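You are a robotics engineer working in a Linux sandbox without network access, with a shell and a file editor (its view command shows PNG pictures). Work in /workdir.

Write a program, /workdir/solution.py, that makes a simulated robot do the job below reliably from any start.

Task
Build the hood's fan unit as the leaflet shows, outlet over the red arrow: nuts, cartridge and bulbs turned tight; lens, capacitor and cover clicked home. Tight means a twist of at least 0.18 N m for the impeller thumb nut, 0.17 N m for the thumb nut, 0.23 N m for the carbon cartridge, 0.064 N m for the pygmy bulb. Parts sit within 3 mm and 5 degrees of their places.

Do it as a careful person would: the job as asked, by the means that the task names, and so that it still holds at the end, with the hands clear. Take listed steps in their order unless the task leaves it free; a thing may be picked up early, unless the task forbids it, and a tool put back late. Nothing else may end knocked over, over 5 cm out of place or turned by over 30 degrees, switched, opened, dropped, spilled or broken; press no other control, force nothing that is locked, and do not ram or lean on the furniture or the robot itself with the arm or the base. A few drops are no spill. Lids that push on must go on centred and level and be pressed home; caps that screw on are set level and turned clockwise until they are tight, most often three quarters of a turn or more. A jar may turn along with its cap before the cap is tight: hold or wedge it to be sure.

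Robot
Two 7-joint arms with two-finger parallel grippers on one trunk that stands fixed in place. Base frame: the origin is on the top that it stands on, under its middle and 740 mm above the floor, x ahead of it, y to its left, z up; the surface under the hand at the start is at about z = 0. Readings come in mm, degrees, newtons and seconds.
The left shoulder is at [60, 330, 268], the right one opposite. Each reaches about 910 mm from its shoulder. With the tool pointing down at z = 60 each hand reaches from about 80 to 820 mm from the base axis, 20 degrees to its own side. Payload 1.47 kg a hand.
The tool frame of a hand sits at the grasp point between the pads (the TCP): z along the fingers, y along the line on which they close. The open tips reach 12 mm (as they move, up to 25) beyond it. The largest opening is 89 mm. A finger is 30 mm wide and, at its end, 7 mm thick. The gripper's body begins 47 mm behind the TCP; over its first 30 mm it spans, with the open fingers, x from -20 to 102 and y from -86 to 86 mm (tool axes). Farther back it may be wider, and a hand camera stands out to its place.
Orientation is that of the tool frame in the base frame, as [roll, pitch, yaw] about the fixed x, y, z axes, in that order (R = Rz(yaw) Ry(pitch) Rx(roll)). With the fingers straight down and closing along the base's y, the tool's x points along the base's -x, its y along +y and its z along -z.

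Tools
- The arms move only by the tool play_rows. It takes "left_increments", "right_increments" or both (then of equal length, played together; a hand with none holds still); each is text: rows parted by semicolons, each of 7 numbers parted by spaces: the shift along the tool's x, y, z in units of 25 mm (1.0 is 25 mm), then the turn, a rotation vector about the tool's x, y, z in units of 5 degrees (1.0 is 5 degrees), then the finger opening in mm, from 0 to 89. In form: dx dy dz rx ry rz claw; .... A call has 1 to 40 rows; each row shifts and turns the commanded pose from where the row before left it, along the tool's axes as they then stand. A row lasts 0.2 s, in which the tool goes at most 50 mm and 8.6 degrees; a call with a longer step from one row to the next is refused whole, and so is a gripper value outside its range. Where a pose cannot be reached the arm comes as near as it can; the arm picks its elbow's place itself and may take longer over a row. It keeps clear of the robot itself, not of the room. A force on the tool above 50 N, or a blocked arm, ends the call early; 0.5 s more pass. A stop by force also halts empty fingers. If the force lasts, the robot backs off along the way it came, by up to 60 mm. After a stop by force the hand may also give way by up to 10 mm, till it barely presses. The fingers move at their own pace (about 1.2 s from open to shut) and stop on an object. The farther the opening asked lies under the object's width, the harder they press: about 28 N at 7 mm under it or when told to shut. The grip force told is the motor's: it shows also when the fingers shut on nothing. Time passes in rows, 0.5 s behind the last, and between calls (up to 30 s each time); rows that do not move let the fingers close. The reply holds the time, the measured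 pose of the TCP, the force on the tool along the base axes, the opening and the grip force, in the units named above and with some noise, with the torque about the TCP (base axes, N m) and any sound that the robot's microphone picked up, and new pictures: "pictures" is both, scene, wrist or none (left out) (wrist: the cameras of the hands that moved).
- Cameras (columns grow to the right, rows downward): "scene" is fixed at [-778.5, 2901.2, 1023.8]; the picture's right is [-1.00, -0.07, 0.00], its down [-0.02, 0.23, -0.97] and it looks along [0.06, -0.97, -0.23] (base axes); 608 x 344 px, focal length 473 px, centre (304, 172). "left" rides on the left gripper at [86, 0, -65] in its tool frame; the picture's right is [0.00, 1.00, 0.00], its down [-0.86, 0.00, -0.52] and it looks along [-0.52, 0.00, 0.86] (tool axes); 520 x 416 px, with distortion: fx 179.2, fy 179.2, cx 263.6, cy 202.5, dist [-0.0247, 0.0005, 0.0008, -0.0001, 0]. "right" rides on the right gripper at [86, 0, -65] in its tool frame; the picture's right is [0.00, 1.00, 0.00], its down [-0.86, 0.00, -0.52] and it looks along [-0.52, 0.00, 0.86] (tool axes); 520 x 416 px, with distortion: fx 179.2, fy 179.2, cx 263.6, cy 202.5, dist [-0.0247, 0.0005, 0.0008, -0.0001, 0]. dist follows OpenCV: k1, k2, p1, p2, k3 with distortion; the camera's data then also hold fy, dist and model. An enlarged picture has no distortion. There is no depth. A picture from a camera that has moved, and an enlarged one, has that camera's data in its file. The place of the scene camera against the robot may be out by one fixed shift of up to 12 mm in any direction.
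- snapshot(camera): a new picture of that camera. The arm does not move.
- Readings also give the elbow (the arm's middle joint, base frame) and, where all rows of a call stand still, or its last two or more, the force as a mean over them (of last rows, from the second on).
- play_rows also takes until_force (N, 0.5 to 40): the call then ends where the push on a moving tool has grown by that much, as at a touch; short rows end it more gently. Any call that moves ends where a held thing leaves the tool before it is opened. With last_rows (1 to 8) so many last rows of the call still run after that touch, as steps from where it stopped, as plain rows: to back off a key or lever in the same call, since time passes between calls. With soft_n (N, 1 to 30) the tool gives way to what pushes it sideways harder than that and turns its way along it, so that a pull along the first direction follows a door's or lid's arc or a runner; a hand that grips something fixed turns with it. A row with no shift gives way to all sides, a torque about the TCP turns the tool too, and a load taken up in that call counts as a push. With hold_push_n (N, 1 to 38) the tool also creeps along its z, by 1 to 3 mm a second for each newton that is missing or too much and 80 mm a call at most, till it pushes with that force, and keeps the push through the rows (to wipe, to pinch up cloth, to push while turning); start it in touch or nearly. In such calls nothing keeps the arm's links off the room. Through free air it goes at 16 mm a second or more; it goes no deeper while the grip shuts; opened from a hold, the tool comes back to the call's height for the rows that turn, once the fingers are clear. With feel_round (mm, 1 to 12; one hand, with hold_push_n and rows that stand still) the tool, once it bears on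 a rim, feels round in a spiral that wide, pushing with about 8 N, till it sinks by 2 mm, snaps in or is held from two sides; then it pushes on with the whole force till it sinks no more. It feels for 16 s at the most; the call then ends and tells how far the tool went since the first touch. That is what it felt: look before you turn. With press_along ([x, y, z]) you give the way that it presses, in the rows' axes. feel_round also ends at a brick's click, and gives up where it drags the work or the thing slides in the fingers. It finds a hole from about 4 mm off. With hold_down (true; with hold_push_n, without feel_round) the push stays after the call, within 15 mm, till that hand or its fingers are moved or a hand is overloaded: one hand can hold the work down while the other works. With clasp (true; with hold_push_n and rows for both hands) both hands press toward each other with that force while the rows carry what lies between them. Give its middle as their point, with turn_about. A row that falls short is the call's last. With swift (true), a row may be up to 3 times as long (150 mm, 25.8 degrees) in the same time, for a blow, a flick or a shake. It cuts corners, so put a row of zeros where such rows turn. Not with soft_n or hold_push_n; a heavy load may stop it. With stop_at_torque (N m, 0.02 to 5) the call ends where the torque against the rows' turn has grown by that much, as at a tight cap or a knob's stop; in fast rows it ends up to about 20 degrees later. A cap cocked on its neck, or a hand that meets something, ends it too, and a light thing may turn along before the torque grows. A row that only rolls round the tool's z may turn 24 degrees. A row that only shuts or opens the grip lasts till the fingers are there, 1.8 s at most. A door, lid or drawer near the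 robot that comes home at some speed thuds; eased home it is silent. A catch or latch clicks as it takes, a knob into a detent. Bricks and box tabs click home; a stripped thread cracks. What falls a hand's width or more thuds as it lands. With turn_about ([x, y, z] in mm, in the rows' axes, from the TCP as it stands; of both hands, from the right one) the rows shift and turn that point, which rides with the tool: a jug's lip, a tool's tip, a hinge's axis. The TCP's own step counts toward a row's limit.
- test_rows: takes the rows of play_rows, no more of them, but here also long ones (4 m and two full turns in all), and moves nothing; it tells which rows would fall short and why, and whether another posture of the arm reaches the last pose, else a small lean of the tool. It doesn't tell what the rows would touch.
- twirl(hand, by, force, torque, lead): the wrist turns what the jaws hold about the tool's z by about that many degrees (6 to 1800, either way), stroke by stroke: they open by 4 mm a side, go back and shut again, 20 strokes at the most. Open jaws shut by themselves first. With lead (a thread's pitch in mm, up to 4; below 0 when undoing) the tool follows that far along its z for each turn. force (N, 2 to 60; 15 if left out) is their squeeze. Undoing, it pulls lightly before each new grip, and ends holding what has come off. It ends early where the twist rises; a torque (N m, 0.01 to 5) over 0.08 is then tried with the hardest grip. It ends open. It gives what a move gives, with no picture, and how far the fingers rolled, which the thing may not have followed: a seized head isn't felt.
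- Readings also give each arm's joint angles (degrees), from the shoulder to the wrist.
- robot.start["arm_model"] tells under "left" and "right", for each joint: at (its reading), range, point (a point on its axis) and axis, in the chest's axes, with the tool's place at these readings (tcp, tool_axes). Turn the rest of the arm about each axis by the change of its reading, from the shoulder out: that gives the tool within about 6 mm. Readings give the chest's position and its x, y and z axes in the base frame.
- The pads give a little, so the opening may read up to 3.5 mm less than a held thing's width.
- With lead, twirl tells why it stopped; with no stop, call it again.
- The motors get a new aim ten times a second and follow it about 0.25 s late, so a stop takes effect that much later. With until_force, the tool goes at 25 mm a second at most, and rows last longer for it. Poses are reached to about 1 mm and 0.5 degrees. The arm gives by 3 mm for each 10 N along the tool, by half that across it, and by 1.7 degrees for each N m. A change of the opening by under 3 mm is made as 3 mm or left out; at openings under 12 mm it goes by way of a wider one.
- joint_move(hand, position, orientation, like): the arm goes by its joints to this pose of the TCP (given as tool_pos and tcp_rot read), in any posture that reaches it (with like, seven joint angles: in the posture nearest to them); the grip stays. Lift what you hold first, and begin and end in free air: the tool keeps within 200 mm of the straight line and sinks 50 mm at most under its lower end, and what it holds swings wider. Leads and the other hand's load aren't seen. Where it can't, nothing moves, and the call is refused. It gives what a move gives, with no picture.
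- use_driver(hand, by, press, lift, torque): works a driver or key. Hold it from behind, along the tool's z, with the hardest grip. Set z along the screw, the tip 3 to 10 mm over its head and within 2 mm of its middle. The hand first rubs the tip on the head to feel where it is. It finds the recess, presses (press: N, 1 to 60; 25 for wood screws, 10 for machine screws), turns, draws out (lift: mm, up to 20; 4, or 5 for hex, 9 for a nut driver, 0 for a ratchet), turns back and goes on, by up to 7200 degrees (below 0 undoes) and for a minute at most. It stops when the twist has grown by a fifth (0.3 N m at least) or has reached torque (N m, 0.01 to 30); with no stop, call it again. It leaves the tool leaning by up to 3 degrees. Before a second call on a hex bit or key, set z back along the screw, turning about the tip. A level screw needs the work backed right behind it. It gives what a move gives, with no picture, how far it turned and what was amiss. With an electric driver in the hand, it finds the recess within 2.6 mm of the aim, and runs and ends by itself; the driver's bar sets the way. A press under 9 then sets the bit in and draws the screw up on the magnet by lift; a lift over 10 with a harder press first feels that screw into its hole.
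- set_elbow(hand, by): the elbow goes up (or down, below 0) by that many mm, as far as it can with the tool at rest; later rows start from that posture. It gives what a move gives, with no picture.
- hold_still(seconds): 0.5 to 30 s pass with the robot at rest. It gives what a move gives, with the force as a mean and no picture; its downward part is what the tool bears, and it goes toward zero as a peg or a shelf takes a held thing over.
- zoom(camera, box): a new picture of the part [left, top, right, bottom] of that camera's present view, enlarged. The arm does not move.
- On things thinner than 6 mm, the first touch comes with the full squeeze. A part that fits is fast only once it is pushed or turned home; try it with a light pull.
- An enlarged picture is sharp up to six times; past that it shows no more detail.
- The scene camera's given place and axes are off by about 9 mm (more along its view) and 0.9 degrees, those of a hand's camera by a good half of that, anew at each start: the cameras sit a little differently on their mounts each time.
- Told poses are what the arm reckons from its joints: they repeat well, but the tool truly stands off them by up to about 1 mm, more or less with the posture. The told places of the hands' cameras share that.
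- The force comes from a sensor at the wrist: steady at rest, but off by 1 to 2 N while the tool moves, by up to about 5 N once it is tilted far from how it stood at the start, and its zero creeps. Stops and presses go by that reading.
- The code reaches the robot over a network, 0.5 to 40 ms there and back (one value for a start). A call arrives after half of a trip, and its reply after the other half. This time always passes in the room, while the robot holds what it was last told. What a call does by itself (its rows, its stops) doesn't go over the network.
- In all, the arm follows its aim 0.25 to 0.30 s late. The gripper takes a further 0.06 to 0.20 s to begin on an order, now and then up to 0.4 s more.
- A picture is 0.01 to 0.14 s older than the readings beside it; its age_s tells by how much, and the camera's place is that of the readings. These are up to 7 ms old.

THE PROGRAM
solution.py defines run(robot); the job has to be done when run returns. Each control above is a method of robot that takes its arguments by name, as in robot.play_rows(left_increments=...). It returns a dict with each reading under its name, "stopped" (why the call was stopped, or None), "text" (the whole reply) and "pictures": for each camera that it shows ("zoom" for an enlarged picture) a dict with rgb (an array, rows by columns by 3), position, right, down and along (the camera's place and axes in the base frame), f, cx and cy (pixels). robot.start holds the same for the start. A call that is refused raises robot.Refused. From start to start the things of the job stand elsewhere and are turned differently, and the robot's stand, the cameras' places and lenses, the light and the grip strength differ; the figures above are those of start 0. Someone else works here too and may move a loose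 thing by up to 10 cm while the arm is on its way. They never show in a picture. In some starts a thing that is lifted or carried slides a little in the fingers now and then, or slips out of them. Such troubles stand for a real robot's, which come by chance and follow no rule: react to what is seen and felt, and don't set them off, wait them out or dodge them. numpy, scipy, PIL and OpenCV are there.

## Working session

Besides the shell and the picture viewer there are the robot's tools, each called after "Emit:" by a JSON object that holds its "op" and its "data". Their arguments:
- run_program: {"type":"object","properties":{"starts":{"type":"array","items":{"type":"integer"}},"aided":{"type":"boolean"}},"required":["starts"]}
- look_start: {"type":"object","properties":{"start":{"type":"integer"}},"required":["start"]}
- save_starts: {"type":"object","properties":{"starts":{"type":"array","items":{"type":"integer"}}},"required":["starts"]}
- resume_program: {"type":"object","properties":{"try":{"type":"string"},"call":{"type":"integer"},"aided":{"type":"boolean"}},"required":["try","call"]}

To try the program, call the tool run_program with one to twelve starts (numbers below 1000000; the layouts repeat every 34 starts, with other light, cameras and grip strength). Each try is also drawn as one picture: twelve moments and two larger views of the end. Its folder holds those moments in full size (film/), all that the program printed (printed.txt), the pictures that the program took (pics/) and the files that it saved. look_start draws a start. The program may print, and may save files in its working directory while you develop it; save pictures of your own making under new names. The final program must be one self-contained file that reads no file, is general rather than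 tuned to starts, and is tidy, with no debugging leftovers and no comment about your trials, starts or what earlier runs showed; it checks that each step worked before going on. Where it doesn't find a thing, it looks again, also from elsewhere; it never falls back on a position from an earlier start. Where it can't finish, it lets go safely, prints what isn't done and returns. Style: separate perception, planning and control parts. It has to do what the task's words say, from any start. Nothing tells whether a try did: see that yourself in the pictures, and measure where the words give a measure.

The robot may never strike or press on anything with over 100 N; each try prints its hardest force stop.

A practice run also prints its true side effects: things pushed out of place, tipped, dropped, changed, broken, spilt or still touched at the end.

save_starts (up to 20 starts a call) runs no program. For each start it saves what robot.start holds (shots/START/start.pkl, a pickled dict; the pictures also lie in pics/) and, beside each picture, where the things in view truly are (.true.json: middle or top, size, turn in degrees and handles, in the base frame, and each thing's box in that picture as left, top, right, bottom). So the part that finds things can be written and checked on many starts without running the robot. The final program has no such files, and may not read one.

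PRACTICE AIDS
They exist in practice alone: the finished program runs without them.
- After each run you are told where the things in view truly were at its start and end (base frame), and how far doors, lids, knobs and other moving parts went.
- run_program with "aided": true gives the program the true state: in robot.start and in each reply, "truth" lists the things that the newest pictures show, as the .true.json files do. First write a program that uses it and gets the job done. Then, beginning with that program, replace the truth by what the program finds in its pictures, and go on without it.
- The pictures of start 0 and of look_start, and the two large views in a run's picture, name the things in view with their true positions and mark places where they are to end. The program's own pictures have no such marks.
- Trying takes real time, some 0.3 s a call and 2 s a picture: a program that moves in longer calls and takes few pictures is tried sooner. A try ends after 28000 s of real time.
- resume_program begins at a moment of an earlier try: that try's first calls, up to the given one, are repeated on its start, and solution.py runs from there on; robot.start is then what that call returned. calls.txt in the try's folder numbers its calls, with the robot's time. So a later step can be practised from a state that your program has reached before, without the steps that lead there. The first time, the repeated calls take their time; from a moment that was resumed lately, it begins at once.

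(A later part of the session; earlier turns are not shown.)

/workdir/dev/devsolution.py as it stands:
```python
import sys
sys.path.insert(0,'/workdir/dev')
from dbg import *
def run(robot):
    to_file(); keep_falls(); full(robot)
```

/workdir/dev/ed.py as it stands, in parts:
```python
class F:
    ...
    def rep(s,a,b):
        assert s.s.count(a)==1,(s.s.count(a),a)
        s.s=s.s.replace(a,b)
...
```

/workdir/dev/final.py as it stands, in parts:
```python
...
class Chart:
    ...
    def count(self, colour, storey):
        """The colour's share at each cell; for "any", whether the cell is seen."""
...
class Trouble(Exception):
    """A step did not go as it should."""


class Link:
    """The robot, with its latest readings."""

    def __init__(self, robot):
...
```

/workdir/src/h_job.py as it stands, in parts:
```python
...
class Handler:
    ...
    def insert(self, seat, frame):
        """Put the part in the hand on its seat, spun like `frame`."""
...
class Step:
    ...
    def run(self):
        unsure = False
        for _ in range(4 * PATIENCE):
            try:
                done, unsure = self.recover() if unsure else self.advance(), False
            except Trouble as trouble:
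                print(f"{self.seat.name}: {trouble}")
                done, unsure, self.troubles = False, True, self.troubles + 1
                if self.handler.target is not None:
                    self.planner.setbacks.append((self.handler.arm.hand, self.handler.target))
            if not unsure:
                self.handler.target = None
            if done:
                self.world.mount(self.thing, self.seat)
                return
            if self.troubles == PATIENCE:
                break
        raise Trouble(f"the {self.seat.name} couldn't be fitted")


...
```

Emit:
{"op": "run_program", "data": {"starts": [349,350,351,352,353,354,355,356,357,358,359,360]}}

```text
start 349: the program ran to its end; ended at 1308 s after 881 calls; force stops 0; side effects: none; picture: runs/055_start349/film.png
truly, at the start (base frame, mm): fan plate middle [344.0, -110.0, 60.0], turned -90.0 degrees; rubber grommet middle [159.0, -19.0, 5.0], turned 99.0 degrees; rubber grommet middle [166.0, -154.0, 5.0], turned -11.0 degrees; fan motor middle [261.0, 126.0, 30.0], turned -117.0 degrees; impeller middle [235.0, 355.0, 18.0], turned -3.0 degrees; fan housing middle [469.0, 198.0, 45.0], turned -89.0 degrees; fan guard middle [282.0, -389.0, 11.0], turned -86.0 degrees; impeller thumb nut middle [158.0, 180.0, 14.0], turned -9.0 degrees; thumb nut middle [102.0, -212.0, 9.0], turned -62.0 degrees; thumb nut middle [257.0, -611.0, 9.0], turned -130.0 degrees; carbon cartridge middle [467.0, -346.0, 20.0], turned -89.0 degrees; pygmy bulb middle [463.0, 381.0, 13.0], turned -25.0 degrees; pygmy bulb middle [620.0, 136.0, 13.0], turned -6.0 degrees; lamp lens middle [503.0, -476.0, 25.0], turned -95.0 degrees; capacitor middle [512.0, -243.0, 12.0],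 turned 7.0 degrees; terminal cover middle [520.0, -179.0, 11.0], turned -28.0 degrees
truly, at the end (base frame, mm): fan plate middle [344.0, -110.0, 60.0], turned -90.0 degrees; rubber grommet middle [408.0, -65.0, 17.0], turned -36.0 degrees; rubber grommet middle [354.0, -33.0, 17.0], turned -7.0 degrees; fan motor middle [381.0, -64.0, 51.0], turned -90.0 degrees; impeller middle [371.0, -64.0, 78.0], turned -100.0 degrees; fan housing middle [379.0, -65.0, 57.0], turned -90.0 degrees; fan guard middle [373.0, -65.0, 113.0], turned -90.0 degrees; impeller thumb nut middle [372.0, -64.0, 82.0], turned 125.0 degrees; thumb nut middle [372.0, 24.0, 115.0], turned 143.0 degrees; thumb nut middle [372.0, -154.0, 115.0], turned -168.0 degrees; carbon cartridge middle [373.0, -65.0, 126.0], turned -180.0 degrees; pygmy bulb middle [407.0, -222.0, 51.0], turned 15.0 degrees; pygmy bulb middle [337.0, -222.0, 51.0], turned 122.0 degrees; lamp lens middle [372.0, -222.0, 50.0], turned 90.0 degrees; capacitor middle [254.0, -140.0, 38.0], turned -152.0 degrees; terminal cover middle [254.0, -20.0, 23.0], turned 90.0 degrees
326 guard: the guard isn't where it was
877 The fan unit is built.

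start 350: the program ran to its end; ended at 1337 s after 896 calls; force stops 0; side effects: none; picture: runs/055_start350/film.png
truly, at the start (base frame, mm): fan plate middle [301.0, 19.0, 60.0], turned -95.0 degrees; rubber grommet middle [247.0, 335.0, 5.0], turned 12.0 degrees; rubber grommet middle [103.0, 424.0, 5.0], turned -173.0 degrees; rubber grommet middle [171.0, 296.0, 5.0], turned 31.0 degrees; fan motor middle [347.0, 257.0, 30.0], turned -68.0 degrees; impeller middle [321.0, 471.0, 18.0], turned -100.0 degrees; fan housing middle [573.0, 380.0, 45.0], turned -118.0 degrees; fan guard middle [302.0, -296.0, 11.0], turned -98.0 degrees; impeller thumb nut middle [79.0, 206.0, 14.0], turned -47.0 degrees; thumb nut middle [116.0, -207.0, 9.0], turned -94.0 degrees; thumb nut middle [256.0, -470.0, 9.0], turned -116.0 degrees; carbon cartridge middle [482.0, -252.0, 20.0], turned -94.0 degrees; pygmy bulb middle [492.0, 191.0, 13.0], turned 97.0 degrees; pygmy bulb middle [560.0, 46.0, 13.0], turned -72.0 degrees; lamp lens middle [604.0, -400.0, 25.0], turned -62.0 degrees; capacitor middle [466.0, -355.0, 12.0], turned 0.0 degrees
truly, at the end (base frame, mm): fan plate middle [301.0, 19.0, 60.0], turned -95.0 degrees; rubber grommet middle [368.0, 58.0, 17.0], turned -64.0 degrees; rubber grommet middle [312.0, 32.0, 17.0], turned -12.0 degrees; rubber grommet middle [317.0, 95.0, 17.0], turned -8.0 degrees; fan motor middle [327.0, 54.0, 51.0], turned 144.0 degrees; impeller middle [333.0, 61.0, 78.0], turned -133.0 degrees; fan housing middle [340.0, 60.0, 57.0], turned -95.0 degrees; fan guard middle [333.0, 61.0, 113.0], turned 85.0 degrees; thumb nut middle [341.0, 150.0, 115.0], turned 75.0 degrees; thumb nut middle [325.0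, -27.0, 115.0], turned -31.0 degrees; carbon cartridge middle [333.0, 61.0, 126.0], turned -5.0 degrees; pygmy bulb middle [354.0, -98.0, 51.0], turned 55.0 degrees; pygmy bulb middle [284.0, -92.0, 51.0], turned 137.0 degrees; lamp lens middle [319.0, -95.0, 50.0], turned 85.0 degrees; capacitor middle [208.0, -3.0, 38.0], turned 134.0 degrees; terminal cover middle [219.0, 117.0, 23.0], turned 84.0 degrees
219 impeller: the impeller isn't where it was
895 The fan unit is built.

start 351: the program ran to its end; ended at 1443 s after 941 calls; force stops 0; side effects: none; picture: runs/055_start351/film.png
truly, at the start (base frame, mm): fan plate middle [323.0, -228.0, 60.0], turned -95.0 degrees; rubber grommet middle [185.0, -27.0, 5.0], turned 140.0 degrees; rubber grommet middle [287.0, 164.0, 5.0], turned 7.0 degrees; fan motor middle [289.0, 49.0, 30.0], turned -91.0 degrees; impeller middle [377.0, 182.0, 18.0], turned -88.0 degrees; fan housing middle [556.0, 134.0, 45.0], turned -97.0 degrees; fan guard middle [142.0, -556.0, 11.0], turned -52.0 degrees; impeller thumb nut middle [513.0, 275.0, 14.0], turned 58.0 degrees; thumb nut middle [497.0, -695.0, 9.0], turned 90.0 degrees; thumb nut middle [425.0, -714.0, 9.0], turned -73.0 degrees; carbon cartridge middle [410.0, -481.0, 20.0], turned 179.0 degrees; pygmy bulb middle [420.0, 28.0, 13.0], turned 104.0 degrees; pygmy bulb middle [523.0, -207.0, 13.0], turned -69.0 degrees; lamp lens middle [380.0, -616.0, 25.0], turned 90.0 degrees; capacitor middle [546.0, -526.0, 12.0], turned 11.0 degrees; terminal cover middle [363.0, 14.0, 11.0], turned 84.0 degrees
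truly, at the end (base frame, mm): fan plate middle [323.0, -228.0, 60.0], turned -95.0 degrees; rubber grommet middle [334.0, -215.0, 17.0], turned -33.0 degrees; fan motor middle [364.0, -187.0, 51.0], turned -96.0 degrees; impeller middle [355.0, -186.0, 78.0], turned 161.0 degrees; fan housing middle [361.0, -187.0, 57.0], turned -95.0 degrees; fan guard middle [355.0, -186.0, 113.0], turned 86.0 degrees; impeller thumb nut middle [355.0, -186.0, 82.0], turned 116.0 degrees; thumb nut middle [348.0, -275.0, 115.0], turned -162.0 degrees; carbon cartridge middle [355.0, -186.0, 126.0], turned -4.0 degrees; pygmy bulb middle [307.0, -339.0, 51.0], turned 131.0 degrees; pygmy bulb middle [377.0, -345.0, 51.0], turned 68.0 degrees; lamp lens middle [342.0, -342.0, 50.0], turned 85.0 degrees; capacitor middle [231.0, -251.0, 38.0], turned 124.0 degrees; terminal cover middle [241.0, -131.0, 23.0], turned -95.0 degrees
199 impeller: the impeller isn't where it was
847 lens: the right arm did not get through: stopped in row 2 (right hand): the held thing left the tool; the commanded pose is now th
934 The fan unit is built.

start 352: the program ran to its end; ended at 1366 s after 883 calls; force stops 0; side effects: none; picture: runs/055_start352/film.png
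truly, at the start (base frame, mm): fan plate middle [252.0, -198.0, 60.0], turned -91.0 degrees; rubber grommet middle [243.0, 38.0, 5.0], turned -95.0 degrees; fan motor middle [160.0, 33.0, 30.0], turned -69.0 degrees; impeller middle [4.0, 176.0, 18.0], turned 134.0 degrees; fan housing middle [379.0, 238.0, 45.0], turned 173.0 degrees; fan guard middle [109.0, -528.0, 11.0], turned 22.0 degrees; impeller thumb nut middle [164.0, 270.0, 14.0], turned 149.0 degrees; thumb nut middle [540.0, -639.0, 9.0], turned -33.0 degrees; thumb nut middle [304.0, -481.0, 9.0], turned -79.0 degrees; carbon cartridge middle [493.0, -526.0, 20.0], turned 80.0 degrees; pygmy bulb middle [423.0, 73.0, 13.0], turned 80.0 degrees; pygmy bulb middle [437.0, -136.0, 33.0], turned -86.0 degrees; lamp lens middle [325.0, -645.0, 25.0], turned 157.0 degrees; capacitor middle [439.0, -231.0, 12.0], turned -75.0 degrees; terminal cover middle [362.0, 82.0, 11.0], turned -175.0 degrees; bulb holder middle [435.0, -108.0, 10.0], turned -86.0 degrees
truly, at the end (base frame, mm): fan plate middle [253.0, -198.0, 60.0], turned -91.0 degrees; rubber grommet middle [318.0, -155.0, 17.0], turned -1.0 degrees; fan housing middle [288.0, -155.0, 57.0], turned -91.0 degrees; fan guard middle [282.0, -154.0, 113.0], turned 89.0 degrees; thumb nut middle [280.0, -243.0, 115.0], turned 59.0 degrees; thumb nut middle [283.0, -65.0, 115.0], turned 98.0 degrees; carbon cartridge middle [282.0, -154.0, 126.0], turned 179.0 degrees; pygmy bulb middle [313.0, -311.0, 51.0], turned 171.0 degrees; pygmy bulb middle [243.0, -310.0, 51.0], turned 148.0 degrees; lamp lens middle [278.0, -311.0, 50.0], turned -91.0 degrees; capacitor middle [162.0, -226.0, 38.0], turned 125.0 degrees; terminal cover middle [164.0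, -106.0, 23.0], turned 89.0 degrees
793 capacitor: the capacitor isn't home
878 The fan unit is built.

start 353: the program ran to its end; ended at 1433 s after 946 calls; force stops 0; side effects: none; picture: runs/055_start353/film.png
truly, at the start (base frame, mm): fan plate middle [350.0, -15.0, 60.0], turned -86.0 degrees; rubber grommet middle [156.0, 223.0, 5.0], turned 106.0 degrees; fan motor middle [286.0, 230.0, 30.0], turned -73.0 degrees; impeller middle [308.0, 430.0, 18.0], turned -3.0 degrees; fan housing middle [472.0, 269.0, 45.0], turned -91.0 degrees; fan guard middle [304.0, -290.0, 11.0], turned -90.0 degrees; impeller thumb nut middle [29.0, 103.0, 14.0], turned 90.0 degrees; thumb nut middle [162.0, -198.0, 9.0], turned 139.0 degrees; thumb nut middle [82.0, -175.0, 9.0], turned 88.0 degrees; carbon cartridge middle [471.0, -259.0, 20.0], turned -90.0 degrees; pygmy bulb middle [538.0, 94.0, 33.0], turned -95.0 degrees; pygmy bulb middle [533.0, 38.0, 33.0], turned -95.0 degrees; lamp lens middle [382.0, -458.0, 25.0], turned 68.0 degrees; capacitor middle [512.0, -447.0, 12.0], turned 97.0 degrees; terminal cover middle [536.0, -106.0, 11.0], turned -87.0 degrees; leaflet middle [673.0, -30.0, 133.0], turned -90.0 degrees
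truly, at the end (base frame, mm): fan plate middle [350.0, -15.0, 60.0], turned -86.0 degrees; rubber grommet middle [355.0, 62.0, 17.0], turned 73.0 degrees; fan motor middle [370.0, 24.0, 51.0], turned 153.0 degrees; impeller middle [374.0, 32.0, 78.0], turned -72.0 degrees; fan housing middle [382.0, 31.0, 57.0], turned -86.0 degrees; fan guard middle [375.0, 31.0, 113.0], turned 94.0 degrees; thumb nut middle [368.0, 121.0, 115.0], turned -29.0 degrees; thumb nut middle [381.0, -57.0, 115.0], turned -9.0 degrees; carbon cartridge middle [375.0, 31.0, 126.0], turned 3.0 degrees; pygmy bulb middle [421.0, -122.0, 51.0], turned 34.0 degrees; pygmy bulb middle [351.0, -127.0, 51.0], turned -160.0 degrees; lamp lens middle [386.0, -125.0, 50.0], turned 94.0 degrees; capacitor middle [262.0, -52.0, 38.0], turned 133.0 degrees; terminal cover middle [253.0, 68.0, 23.0], turned -86.0 degrees
94 grommet 1: the grommet isn't where it was
201 motor: the right arm did not get through: stopped in row 6 (right hand): the held thing left the tool; the commanded pose is now t
612 cartridge: the cartridge slipped out
942 The fan unit is built.

start 354: the program ran to its end; ended at 1183 s after 790 calls; force stops 0; side effects: none; picture: runs/055_start354/film.png
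truly, at the start (base frame, mm): fan plate middle [300.0, 329.0, 60.0], turned -91.0 degrees; rubber grommet middle [255.0, 561.0, 5.0], turned -77.0 degrees; rubber grommet middle [271.0, 647.0, 5.0], turned 93.0 degrees; rubber grommet middle [320.0, 555.0, 5.0], turned -34.0 degrees; fan motor middle [171.0, 826.0, 30.0], turned 63.0 degrees; impeller middle [19.0, 480.0, 18.0], turned 21.0 degrees; fan housing middle [541.0, 721.0, 45.0], turned 48.0 degrees; fan guard middle [176.0, 34.0, 11.0], turned 166.0 degrees; impeller thumb nut middle [70.0, 698.0, 14.0], turned -110.0 degrees; thumb nut middle [367.0, -16.0, 9.0], turned -4.0 degrees; carbon cartridge middle [422.0, 96.0, 20.0], turned -87.0 degrees; pygmy bulb middle [478.0, 429.0, 33.0], turned -91.0 degrees; pygmy bulb middle [476.0, 373.0, 33.0], turned -91.0 degrees; lamp lens middle [525.0, -49.0, 25.0], turned -89.0 degrees; capacitor middle [486.0, 218.0, 12.0], turned 115.0 degrees; terminal cover middle [584.0, 54.0, 11.0], turned -85.0 degrees
truly, at the end (base frame, mm): fan plate middle [300.0, 329.0, 60.0], turned -91.0 degrees; rubber grommet middle [311.0, 405.0, 17.0], turned 130.0 degrees; rubber grommet middle [310.0, 342.0, 17.0], turned 147.0 degrees; rubber grommet middle [365.0, 372.0, 17.0], turned 43.0 degrees; fan motor middle [338.0, 373.0, 51.0], turned -91.0 degrees; impeller middle [330.0, 373.0, 78.0], turned -5.0 degrees; fan housing middle [335.0, 374.0, 57.0], turned -91.0 degrees; fan guard middle [329.0, 373.0, 113.0], turned 89.0 degrees; impeller thumb nut middle [329.0, 373.0, 82.0], turned -94.0 degrees; thumb nut middle [327.0, 284.0, 115.0], turned 9.0 degrees; thumb nut middle [330.0, 462.0, 115.0], turned -27.0 degrees; carbon cartridge middle [329.0,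 373.0, 126.0], turned 0.0 degrees; pygmy bulb middle [361.0, 216.0, 51.0], turned -166.0 degrees; pygmy bulb middle [291.0, 217.0, 51.0], turned -1.0 degrees; lamp lens middle [326.0, 216.0, 50.0], turned 89.0 degrees; capacitor middle [209.0, 300.0, 38.0], turned -99.0 degrees
787 The fan unit is built.

start 355: the program ran to its end; ended at 1413 s after 949 calls; force stops 0; side effects: none; picture: runs/055_start355/film.png
truly, at the start (base frame, mm): fan plate middle [344.0, -210.0, 60.0], turned -90.0 degrees; rubber grommet middle [219.0, -12.0, 5.0], turned -144.0 degrees; rubber grommet middle [210.0, 294.0, 5.0], turned 177.0 degrees; fan motor middle [326.0, 19.0, 30.0], turned -94.0 degrees; impeller middle [296.0, 158.0, 18.0], turned -88.0 degrees; fan housing middle [487.0, 177.0, 45.0], turned 11.0 degrees; fan guard middle [202.0, -510.0, 11.0], turned -17.0 degrees; impeller thumb nut middle [135.0, -60.0, 14.0], turned 101.0 degrees; thumb nut middle [240.0, -669.0, 9.0], turned 128.0 degrees; thumb nut middle [595.0, -527.0, 9.0], turned 176.0 degrees; carbon cartridge middle [440.0, -472.0, 20.0], turned 51.0 degrees; pygmy bulb middle [509.0, 8.0, 13.0], turned 166.0 degrees; pygmy bulb middle [515.0, -128.0, 33.0], turned -88.0 degrees; lamp lens middle [469.0, -595.0, 38.0], turned -90.0 degrees; capacitor middle [518.0, -349.0, 12.0], turned 52.0 degrees; terminal cover middle [512.0, -241.0, 11.0], turned 89.0 degrees
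truly, at the end (base frame, mm): fan plate middle [344.0, -210.0, 60.0], turned -90.0 degrees; rubber grommet middle [409.0, -165.0, 17.0], turned 3.0 degrees; rubber grommet middle [354.0, -196.0, 17.0], turned 114.0 degrees; fan motor middle [367.0, -172.0, 51.0], turned 149.0 degrees; impeller middle [372.0, -165.0, 78.0], turned -160.0 degrees; fan housing middle [379.0, -166.0, 57.0], turned -90.0 degrees; fan guard middle [372.0, -165.0, 113.0], turned 90.0 degrees; thumb nut middle [372.0, -254.0, 115.0], turned -150.0 degrees; thumb nut middle [372.0, -76.0, 115.0], turned -130.0 degrees; carbon cartridge middle [372.0, -165.0, 126.0], turned 0.0 degrees; pygmy bulb middle [407.0, -322.0, 51.0], turned -113.0 degrees; pygmy bulb middle [337.0, -322.0, 51.0], turned -44.0 degrees; lamp lens middle [372.0, -322.0, 50.0], turned -90.0 degrees; capacitor middle [254.0, -240.0, 38.0], turned 140.0 degrees; terminal cover middle [254.0, -120.0, 23.0], turned -90.0 degrees
317 housing: the plate isn't where it was
323 housing: the left arm did not get through: stopped in row 8 (left hand): the force on the tool changed by as much as was asked; th
733 bulb 2: the bulb isn't where it was
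945 The fan unit is built.

start 356: the program ran to its end; ended at 1322 s after 815 calls; force stops 0; side effects: none; picture: runs/055_start356/film.png
truly, at the start (base frame, mm): fan plate middle [344.0, -10.0, 60.0], turned -90.0 degrees; rubber grommet middle [336.0, 261.0, 5.0], turned -156.0 degrees; rubber grommet middle [274.0, 234.0, 5.0], turned -170.0 degrees; rubber grommet middle [83.0, -83.0, 5.0], turned 152.0 degrees; fan motor middle [119.0, 104.0, 30.0], turned 158.0 degrees; impeller middle [235.0, 472.0, 18.0], turned -174.0 degrees; fan housing middle [484.0, 450.0, 45.0], turned 74.0 degrees; fan guard middle [249.0, -288.0, 11.0], turned -20.0 degrees; impeller thumb nut middle [172.0, 217.0, 14.0], turned 71.0 degrees; thumb nut middle [309.0, -429.0, 9.0], turned -105.0 degrees; thumb nut middle [181.0, -14.0, 9.0], turned 68.0 degrees; carbon cartridge middle [484.0, -255.0, 20.0], turned -90.0 degrees; pygmy bulb middle [453.0, 209.0, 13.0], turned -164.0 degrees; pygmy bulb middle [645.0, 225.0, 13.0], turned -135.0 degrees; lamp lens middle [488.0, -450.0, 25.0], turned -149.0 degrees; capacitor middle [503.0, -153.0, 12.0], turned 151.0 degrees
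truly, at the end (base frame, mm): fan plate middle [344.0, -10.0, 60.0], turned -90.0 degrees; rubber grommet middle [408.0, 34.0, 17.0], turned -66.0 degrees; rubber grommet middle [354.0, 66.0, 17.0], turned -69.0 degrees; impeller middle [372.0, 35.0, 78.0], turned -178.0 degrees; fan housing middle [378.0, 34.0, 57.0], turned -90.0 degrees; fan guard middle [372.0, 34.0, 113.0], turned -90.0 degrees; thumb nut middle [372.0, -54.0, 115.0], turned 107.0 degrees; thumb nut middle [372.0, 124.0, 115.0], turned -158.0 degrees; carbon cartridge middle [372.0, 34.0, 126.0], turned 0.0 degrees; pygmy bulb middle [337.0, -122.0, 51.0], turned 56.0 degrees; pygmy bulb middle [407.0, -122.0, 51.0], turned -162.0 degrees; lamp lens middle [372.0, -122.0, 50.0], turned -90.0 degrees; capacitor middle [254.0, -40.0, 38.0], turned -147.0 degrees; terminal cover middle [254.0, 80.0, 23.0], turned 90.0 degrees
813 The fan unit is built.

start 357: the program ran to its end; ended at 1522 s after 990 calls; force stops 0; side effects: none; picture: runs/055_start357/film.png
truly, at the start (base frame, mm): fan plate middle [316.0, 191.0, 60.0], turned -93.0 degrees; rubber grommet middle [220.0, 408.0, 5.0], turned -82.0 degrees; rubber grommet middle [108.0, 209.0, 5.0], turned -81.0 degrees; rubber grommet middle [245.0, 513.0, 5.0], turned -16.0 degrees; fan motor middle [135.0, 447.0, 30.0], turned 81.0 degrees; impeller middle [237.0, 669.0, 18.0], turned 120.0 degrees; fan housing middle [499.0, 498.0, 45.0], turned -88.0 degrees; fan guard middle [185.0, -72.0, 11.0], turned -175.0 degrees; impeller thumb nut middle [460.0, 635.0, 14.0], turned 175.0 degrees; thumb nut middle [181.0, -220.0, 9.0], turned -166.0 degrees; thumb nut middle [413.0, -160.0, 9.0], turned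 -27.0 degrees; carbon cartridge middle [387.0, -55.0, 20.0], turned -87.0 degrees; pygmy bulb middle [524.0, 357.0, 13.0], turned -25.0 degrees; pygmy bulb middle [357.0, 399.0, 13.0], turned -4.0 degrees; lamp lens middle [624.0, -231.0, 25.0], turned -57.0 degrees; capacitor middle [520.0, 24.0, 12.0], turned -42.0 degrees
truly, at the end (base frame, mm): fan plate middle [316.0, 191.0, 60.0], turned -92.0 degrees; rubber grommet middle [382.0, 233.0, 17.0], turned -127.0 degrees; rubber grommet middle [326.0, 204.0, 17.0], turned -91.0 degrees; fan motor middle [342.0, 243.0, 51.0], turned 26.0 degrees; impeller middle [346.0, 236.0, 78.0], turned 130.0 degrees; fan housing middle [353.0, 234.0, 57.0], turned -93.0 degrees; fan guard middle [347.0, 235.0, 113.0], turned -92.0 degrees; impeller thumb nut middle [346.0, 235.0, 82.0], turned -15.0 degrees; thumb nut middle [342.0, 146.0, 115.0], turned -71.0 degrees; thumb nut middle [350.0, 324.0, 115.0], turned -144.0 degrees; carbon cartridge middle [347.0, 235.0, 126.0], turned -2.0 degrees; pygmy bulb middle [375.0, 77.0, 51.0], turned -173.0 degrees; pygmy bulb middle [305.0, 79.0, 51.0], turned 133.0 degrees; lamp lens middle [340.0, 78.0, 50.0], turned 88.0 degrees; capacitor middle [225.0, 165.0, 38.0], turned -101.0 degrees; terminal cover middle [230.0, 285.0, 23.0], turned -92.0 degrees
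132 grommet 2: the right arm did not get through: stopped in row 10 (right hand): the held thing left the tool; the commanded pose is 
359 housing: the housing isn't where it was
441 thumb nut 1: the thumb nut slipped out
987 The fan unit is built.

start 358: the program ran to its end; ended at 1669 s after 1130 calls; force stops 0; side effects: none; picture: runs/055_start358/film.png
truly, at the start (base frame, mm): fan plate middle [236.0, 31.0, 60.0], turned 179.0 degrees; rubber grommet middle [183.0, 246.0, 5.0], turned 120.0 degrees; rubber grommet middle [404.0, 465.0, 5.0], turned 0.0 degrees; rubber grommet middle [299.0, -134.0, 5.0], turned -47.0 degrees; fan motor middle [323.0, 215.0, 30.0], turned -90.0 degrees; impeller middle [295.0, 396.0, 18.0], turned -157.0 degrees; fan housing middle [474.0, 275.0, 45.0], turned -90.0 degrees; fan guard middle [288.0, -282.0, 11.0], turned -92.0 degrees; impeller thumb nut middle [492.0, 409.0, 14.0], turned 117.0 degrees; thumb nut middle [445.0, -364.0, 9.0], turned -102.0 degrees; thumb nut middle [68.0, -203.0, 9.0], turned 41.0 degrees; carbon cartridge middle [559.0, -345.0, 20.0], turned -35.0 degrees; pygmy bulb middle [507.0, -105.0, 13.0], turned -80.0 degrees; pygmy bulb middle [427.0, -254.0, 13.0], turned -152.0 degrees; capacitor middle [537.0, -466.0, 12.0], turned 167.0 degrees; terminal cover middle [454.0, -21.0, 11.0], turned -37.0 degrees
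truly, at the end (base frame, mm): fan plate middle [236.0, 31.0, 60.0], turned 179.0 degrees; rubber grommet middle [311.0, 19.0, 17.0], turned -153.0 degrees; rubber grommet middle [249.0, 21.0, 17.0], turned 104.0 degrees; rubber grommet middle [279.0, -35.0, 17.0], turned 1.0 degrees; fan motor middle [279.0, -7.0, 51.0], turned 177.0 degrees; impeller middle [280.0, 3.0, 78.0], turned -50.0 degrees; fan housing middle [279.0, -5.0, 57.0], turned 179.0 degrees; fan guard middle [280.0, 1.0, 113.0], turned 179.0 degrees; thumb nut middle [191.0, 4.0, 115.0], turned 138.0 degrees; thumb nut middle [369.0, 0.0, 115.0], turned 82.0 degrees; carbon cartridge middle [280.0, 1.0, 126.0], turned -92.0 degrees; pygmy bulb middle [124.0, 41.0, 51.0], turned -98.0 degrees; pygmy bulb middle [122.0, -29.0, 51.0], turned 104.0 degrees; lamp lens middle [123.0, 6.0, 50.0], turned -1.0 degrees; capacitor middle [208.0, 122.0, 38.0], turned 89.0 degrees; terminal cover middle [328.0, 119.0, 23.0], turned -1.0 degrees
104 grommet 1: the left arm did not get through: stopped in row 8 (left hand): the held thing left the tool; the commanded pose is now
427 thumb nut 1: the thumb nut slipped out
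478 thumb nut 1: the left arm did not get through: stopped in row 11 (left hand): the held thing left the tool; the commanded pose is 
827 bulb 1: the bulb isn't where it was
1124 The fan unit is built.

start 359: the program ran to its end; ended at 1614 s after 1049 calls; force stops 0; side effects: none; picture: runs/055_start359/film.png
truly, at the start (base frame, mm): fan plate middle [329.0, 115.0, 60.0], turned -88.0 degrees; rubber grommet middle [96.0, 178.0, 5.0], turned 99.0 degrees; rubber grommet middle [164.0, 155.0, 5.0], turned -27.0 degrees; rubber grommet middle [92.0, 245.0, 5.0], turned -78.0 degrees; fan motor middle [255.0, 333.0, 30.0], turned -167.0 degrees; impeller middle [167.0, 493.0, 18.0], turned -104.0 degrees; fan housing middle [540.0, 421.0, 45.0], turned 26.0 degrees; fan guard middle [270.0, -176.0, 11.0], turned -90.0 degrees; impeller thumb nut middle [426.0, 633.0, 14.0], turned -104.0 degrees; thumb nut middle [190.0, -403.0, 9.0], turned 50.0 degrees; thumb nut middle [242.0, -349.0, 9.0], turned -115.0 degrees; carbon cartridge middle [484.0, -155.0, 20.0], turned -90.0 degrees; pygmy bulb middle [311.0, 447.0, 13.0], turned 150.0 degrees; pygmy bulb middle [524.0, 86.0, 13.0], turned -179.0 degrees; lamp lens middle [520.0, -291.0, 25.0], turned -113.0 degrees; capacitor middle [505.0, -48.0, 12.0], turned 111.0 degrees
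truly, at the end (base frame, mm): fan plate middle [329.0, 115.0, 60.0], turned -88.0 degrees; rubber grommet middle [335.0, 192.0, 17.0], turned 79.0 degrees; rubber grommet middle [391.0, 163.0, 17.0], turned 35.0 degrees; rubber grommet middle [337.0, 129.0, 17.0], turned 3.0 degrees; fan motor middle [350.0, 168.0, 51.0], turned 32.0 degrees; impeller middle [355.0, 161.0, 78.0], turned -172.0 degrees; fan housing middle [362.0, 161.0, 57.0], turned -88.0 degrees; fan guard middle [354.0, 161.0, 113.0], turned -88.0 degrees; impeller thumb nut middle [355.0, 161.0, 82.0], turned -145.0 degrees; thumb nut middle [358.0, 72.0, 115.0], turned 19.0 degrees; thumb nut middle [351.0, 250.0, 115.0], turned 45.0 degrees; carbon cartridge middle [354.0, 161.0, 126.0], turned -178.0 degrees; pygmy bulb middle [326.0, 3.0, 51.0], turned 63.0 degrees; pygmy bulb middle [396.0, 5.0, 51.0], turned 92.0 degrees; lamp lens middle [361.0, 4.0, 50.0], turned -87.0 degrees; capacitor middle [240.0, 81.0, 38.0], turned 152.0 degrees
121 grommet 2: the right arm did not get through: stopped in row 16 (right hand): the held thing left the tool; the commanded pose is 
259 motor: the right arm did not get through: stopped in row 8 (right hand): the held thing left the tool; the commanded pose is now t
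586 thumb nut 2: the right arm did not get through: stopped in row 17 (right hand): the held thing left the tool; the commanded pose i
761 bulb 1: the bulb isn't where it was
1043 The fan unit is built.

start 360: the program ran to its end; ended at 1220 s after 800 calls; force stops 0; side effects: none; picture: runs/055_start360/film.png
truly, at the start (base frame, mm): fan plate middle [337.0, 192.0, 60.0], turned -89.0 degrees; rubber grommet middle [221.0, 380.0, 5.0], turned -1.0 degrees; impeller middle [238.0, 641.0, 18.0], turned -130.0 degrees; fan housing middle [560.0, 540.0, 45.0], turned -23.0 degrees; fan guard middle [273.0, -85.0, 11.0], turned -87.0 degrees; impeller thumb nut middle [385.0, 639.0, 14.0], turned 48.0 degrees; thumb nut middle [105.0, -119.0, 9.0], turned -92.0 degrees; thumb nut middle [213.0, -217.0, 9.0], turned -176.0 degrees; carbon cartridge middle [478.0, -49.0, 20.0], turned -98.0 degrees; pygmy bulb middle [509.0, 350.0, 33.0], turned -72.0 degrees; pygmy bulb middle [509.0, 186.0, 13.0], turned 118.0 degrees; lamp lens middle [405.0, -264.0, 25.0], turned -122.0 degrees; capacitor middle [615.0, -106.0, 12.0], turned 89.0 degrees; terminal cover middle [370.0, 438.0, 11.0], turned -7.0 degrees; bulb holder middle [518.0, 323.0, 10.0], turned -72.0 degrees; leaflet middle [673.0, 170.0, 133.0], turned -90.0 degrees
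truly, at the end (base frame, mm): fan plate middle [337.0, 191.0, 60.0], turned -89.0 degrees; rubber grommet middle [401.0, 238.0, 17.0], turned -94.0 degrees; impeller middle [365.0, 236.0, 78.0], turned -165.0 degrees; fan housing middle [372.0, 236.0, 57.0], turned -89.0 degrees; fan guard middle [365.0, 238.0, 113.0], turned 91.0 degrees; impeller thumb nut middle [364.0, 237.0, 82.0], turned -5.0 degrees; thumb nut middle [362.0, 326.0, 115.0], turned 175.0 degrees; thumb nut middle [366.0, 148.0, 115.0], turned 83.0 degrees; carbon cartridge middle [365.0, 238.0, 126.0], turned -178.0 degrees; pygmy bulb middle [403.0, 81.0, 51.0], turned 106.0 degrees; pygmy bulb middle [333.0, 79.0, 51.0], turned 135.0 degrees; lamp lens middle [368.0, 80.0, 50.0], turned -89.0 degrees; capacitor middle [248.0, 159.0, 38.0], turned -94.0 degrees; terminal cover middle [245.0, 279.0, 23.0], turned 91.0 degrees
796 The fan unit is built.
```

```bash
cd /workdir && awk -F'[][ ]' '$2>=298 && $2<=385' runs/055_start355/log.txt | grep -v "swing 1\|sighted" | cut -c1-170 | head -50; echo; awk -F'[][ ]' '$2>=765 && $2<=825' runs/055_start352/log.txt | grep -v "swing 1\|sighted" | cut -c1-170 | head -40; grep carried runs/055_start349/log.txt | cut -c1-100
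```

```text
[301 424] on guide 0 [-0.18  0.62 -0.05] [-0.  0.  0.] 0.914 93
[301 424] fitted impeller nut True True [-0.18  0.62 -0.05]
[301 424] #### SAVED before housing real 564 cpu 49 mem 360
[301 424] == housing left 1 0.0 3.869 True
[304 431] confirm housing [ 0.12 -0.86] 0.591 883 0.146
[308 436] confirm housing [-0.49  0.16] 0.592 850 0.134
[310 440] gripped [ 1.18 -0.04  0.22] 4.0 4.5 26.1 [0.  0.  0.1]
[311 440] confirm housing [ 1.36 -0.37] 0.472 682 0.13
[313 442] carried 159 159 189 239 239 239 239
[316 447] in hand [-0.19 -0.37 -0.77] [ 0.19  1.68 -0.1 ] 0.247 709
[316 447] in hand [-5.27 -0.65  1.33] [0.24 5.84 1.08] 0.279 725
[316 447] in hand [-5.49 -0.39 -3.01] [ 0.03 -6.56  3.  ] 0.244 673
[316 447] in hand [-1.61 -1.07  2.03] [-0.92 12.    2.26] 0.352 725
[316 447] in hand [0.69 3.09 2.75] [-0.15  9.7   4.28] 0.266 725
[316 447] in hand [-16.06  -4.28   6.15] [-1.1   5.11 -4.65] 0.282 666
[317 447] plate [0.23 0.18 0.42] [ 0.   -0.    0.21] 0.359 1361
[317 447] !!!! housing: the plate isn't where it was
[320 449] carried 238 218 218 238 238 238 208 158 127
[322 454] in hand [-0.1  -0.22 -0.75] [-0.04  0.29  0.26] 0.268 695
[322 454] in hand [-3.41 -0.36  3.88] [-0.36  6.7  -0.35] 0.311 723
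[322 454] in hand [-8.07 -1.11 -0.54] [-0.69 -4.87 -1.31] 0.253 659
[322 454] in hand [ 0.63 -1.98  6.21] [-1.61 14.93 -0.02] 0.476 715
[322 454] in hand [-0.17  2.34  1.37] [1.56 7.46 1.77] 0.253 728
[322 454] in hand [-13.23  -4.16   7.75] [-1.2   5.14 -5.07] 0.231 681
[323 457] !!!! housing: the left arm did not get through: stopped in row 8 (left hand): the force on the tool changed by as much as was asked; the commanded pose now lies
[326 459] carried 159 159 159 127
[328 461] in hand [ 0.05 -0.1   2.25] [-0.85  0.54 -0.67] 0.226 703
[328 461] in hand [ 3.11 -0.44 10.3 ] [0.77 6.06 0.07] 0.902 748
[332 467] set down 2.232
[338 475] no glide
[351 486] plate match [-0.23  1.97] 0.963 3665
[352 490] no glide
[366 505] no glide
[373 511] leads [(0.68, [370.0, 96.0, 47.0], 0, 27)]
[382 558] no glide

[767 1180] confirm capacitor [-0.3 -0.5] 0.986 144 0.052
[769 1184] gripped [-0.81  1.14 -0.79] 24.8 24.8 22.2 [0.2 0.4 0.5]
[770 1184] confirm capacitor [-1.75 -0.08] 0.746 67 0.061
[772 1187] carried 101 101 111 201 201 201 201 201 201 87
[774 1192] in hand [ 0.62 -0.2  -0.28] [ 0.34 -0.35 -0.09] 0.919 62
[775 1192] plate [ 0.86  1.57 -1.42] [ 0.    0.   -0.55] 0.859 1239
[777 1197] pushed 3 [ 0.08 -0.   -0.32] [0.3 0.2 1.6]
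[783 1208] no glide
[789 1225] HEARD ['heard: snap']
[789 1225] pressed 30.0 [ 0.37 -0.42  1.32] [0.2 0.7 1.9] True
[793 1228] on guide 0 [-0.25 -1.41  0.83] [ 0. -0.  0.] 0.414 111
[793 1228] on guide 4 [ 0.13 -1.87  3.1 ] [ 0. -0.  0.] 0.903 113
[793 1228] fitted capacitor True True [ 0.13 -1.87  3.1 ]
[793 1228] !!!! capacitor: the capacitor isn't home
[801 1232] REFUSED joint_move was refused: it found no way there; nothing moved
[801 1232] swing 2
[803 1238] no glide
[810 1245] plate match [ 0.55 -0.33] 0.788 3552
[811 1252] no glide
[811 1252] REFUSED joint_move was refused: it found no way there; nothing moved
[811 1252] swing 2
[819 1264] on guide 0 [-0.48 -1.72  1.58] [-0. -0.  0.] 0.784 218
[819 1264] fitted capacitor True True [-0.48 -1.72  1.58]
[819 1264] #### SAVED before lens real 1523 cpu 98 mem 347
[825 1280] confirm lens [-0.06  0.67] 0.949 1084 0.007
[825 1280] ends lens [np.float32(0.41268635), np.float32(0.42524529)] 1.0
[825 1280] == lens right 14 1.06 1.148 False
[104 125] carried 98 98 98 98 98 98 98 98 72
[126 160] carried 127 127 127 127 127 127
[149 190] carried 72 72 72 72 72 72 72
[184 248] carried 137 137 177 177 177 137
[205 281] carried 137 137 137 137 137 147 177 177 177 131
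[226 308] carried 138 138 138 138 138 138 138 158 158 158
[304 429] carried 132 142 232 232 212 212 232
[358 512] carried 96 96 96 146 176 176 176 176 167
[379 544] carried 76 76 96 96 126 156 156 156 176
[391 564] carried 161
[474 691] carried 89 89 89 89 89 89 89 89 89 119 169 159
[562 822] carried 110 110 160 190 190 190 190 186
[607 877] carried 107 127 127 107 147 187 187 187 207 207 127
[672 974] carried 99 99 99 99 99 99 99 159 199 199 219 219 199 199 129
[736 1062] carried 73 93 153 173 173 193 193 193 193 193 193 193 193 173 64
[773 1125] carried 72 72 122 172 172 172 172 152 102 72 72 72 68
[795 1162] carried 100 100 100 100 110 160 180 180 180 130
[833 1228] carried 175 175 175 175 175 175 175 215 255 275 275 275 275 195 163
[855 1269] carried 186 206 226 226 226 186
```

```bash
cd /workdir && grep -n "except" src/*.py; python - <<'EOF'
import sys; sys.path.insert(0,'dev')
from ed import F
with F('src/f_control.py') as f:
    f.rep('''    """A step did not go as it should."""

''','''    """A step did not go as it should."""


MISHAPS = Trouble, np.linalg.LinAlgError, ValueError   # the latter two from pictures that leave nothing to fit

''')
s=open('src/h_job.py').read()
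print(s.count('except Trouble as trouble'))
open('src/h_job.py','w').write(s.replace('except Trouble as trouble','except MISHAPS as trouble'))
EOF
python dev/build.py; cp dev/devsolution.py solution.py && python dev/undef.py | tail -6; awk 'length>120' dev/final.py; sed -n '/^class Trouble/,/^class Link/p' dev/final.py
```

```text
src/f_control.py:21:        except self.robot.Refused as refusal:
src/f_control.py:119:        except Trouble:
src/h_job.py:613:            except Trouble as trouble:
src/h_job.py:641:            except Trouble as trouble:
src/h_job.py:655:            except Trouble as trouble:
src/h_job.py:664:        except Trouble as trouble:
4
unused globals ['run']
unused methods []
unread attrs []
unread fields []
unknown attrs []
long lines []
class Trouble(Exception):
    """A step did not go as it should."""


MISHAPS = Trouble, np.linalg.LinAlgError, ValueError   # the latter two from pictures that leave nothing to fit


class Link:
```

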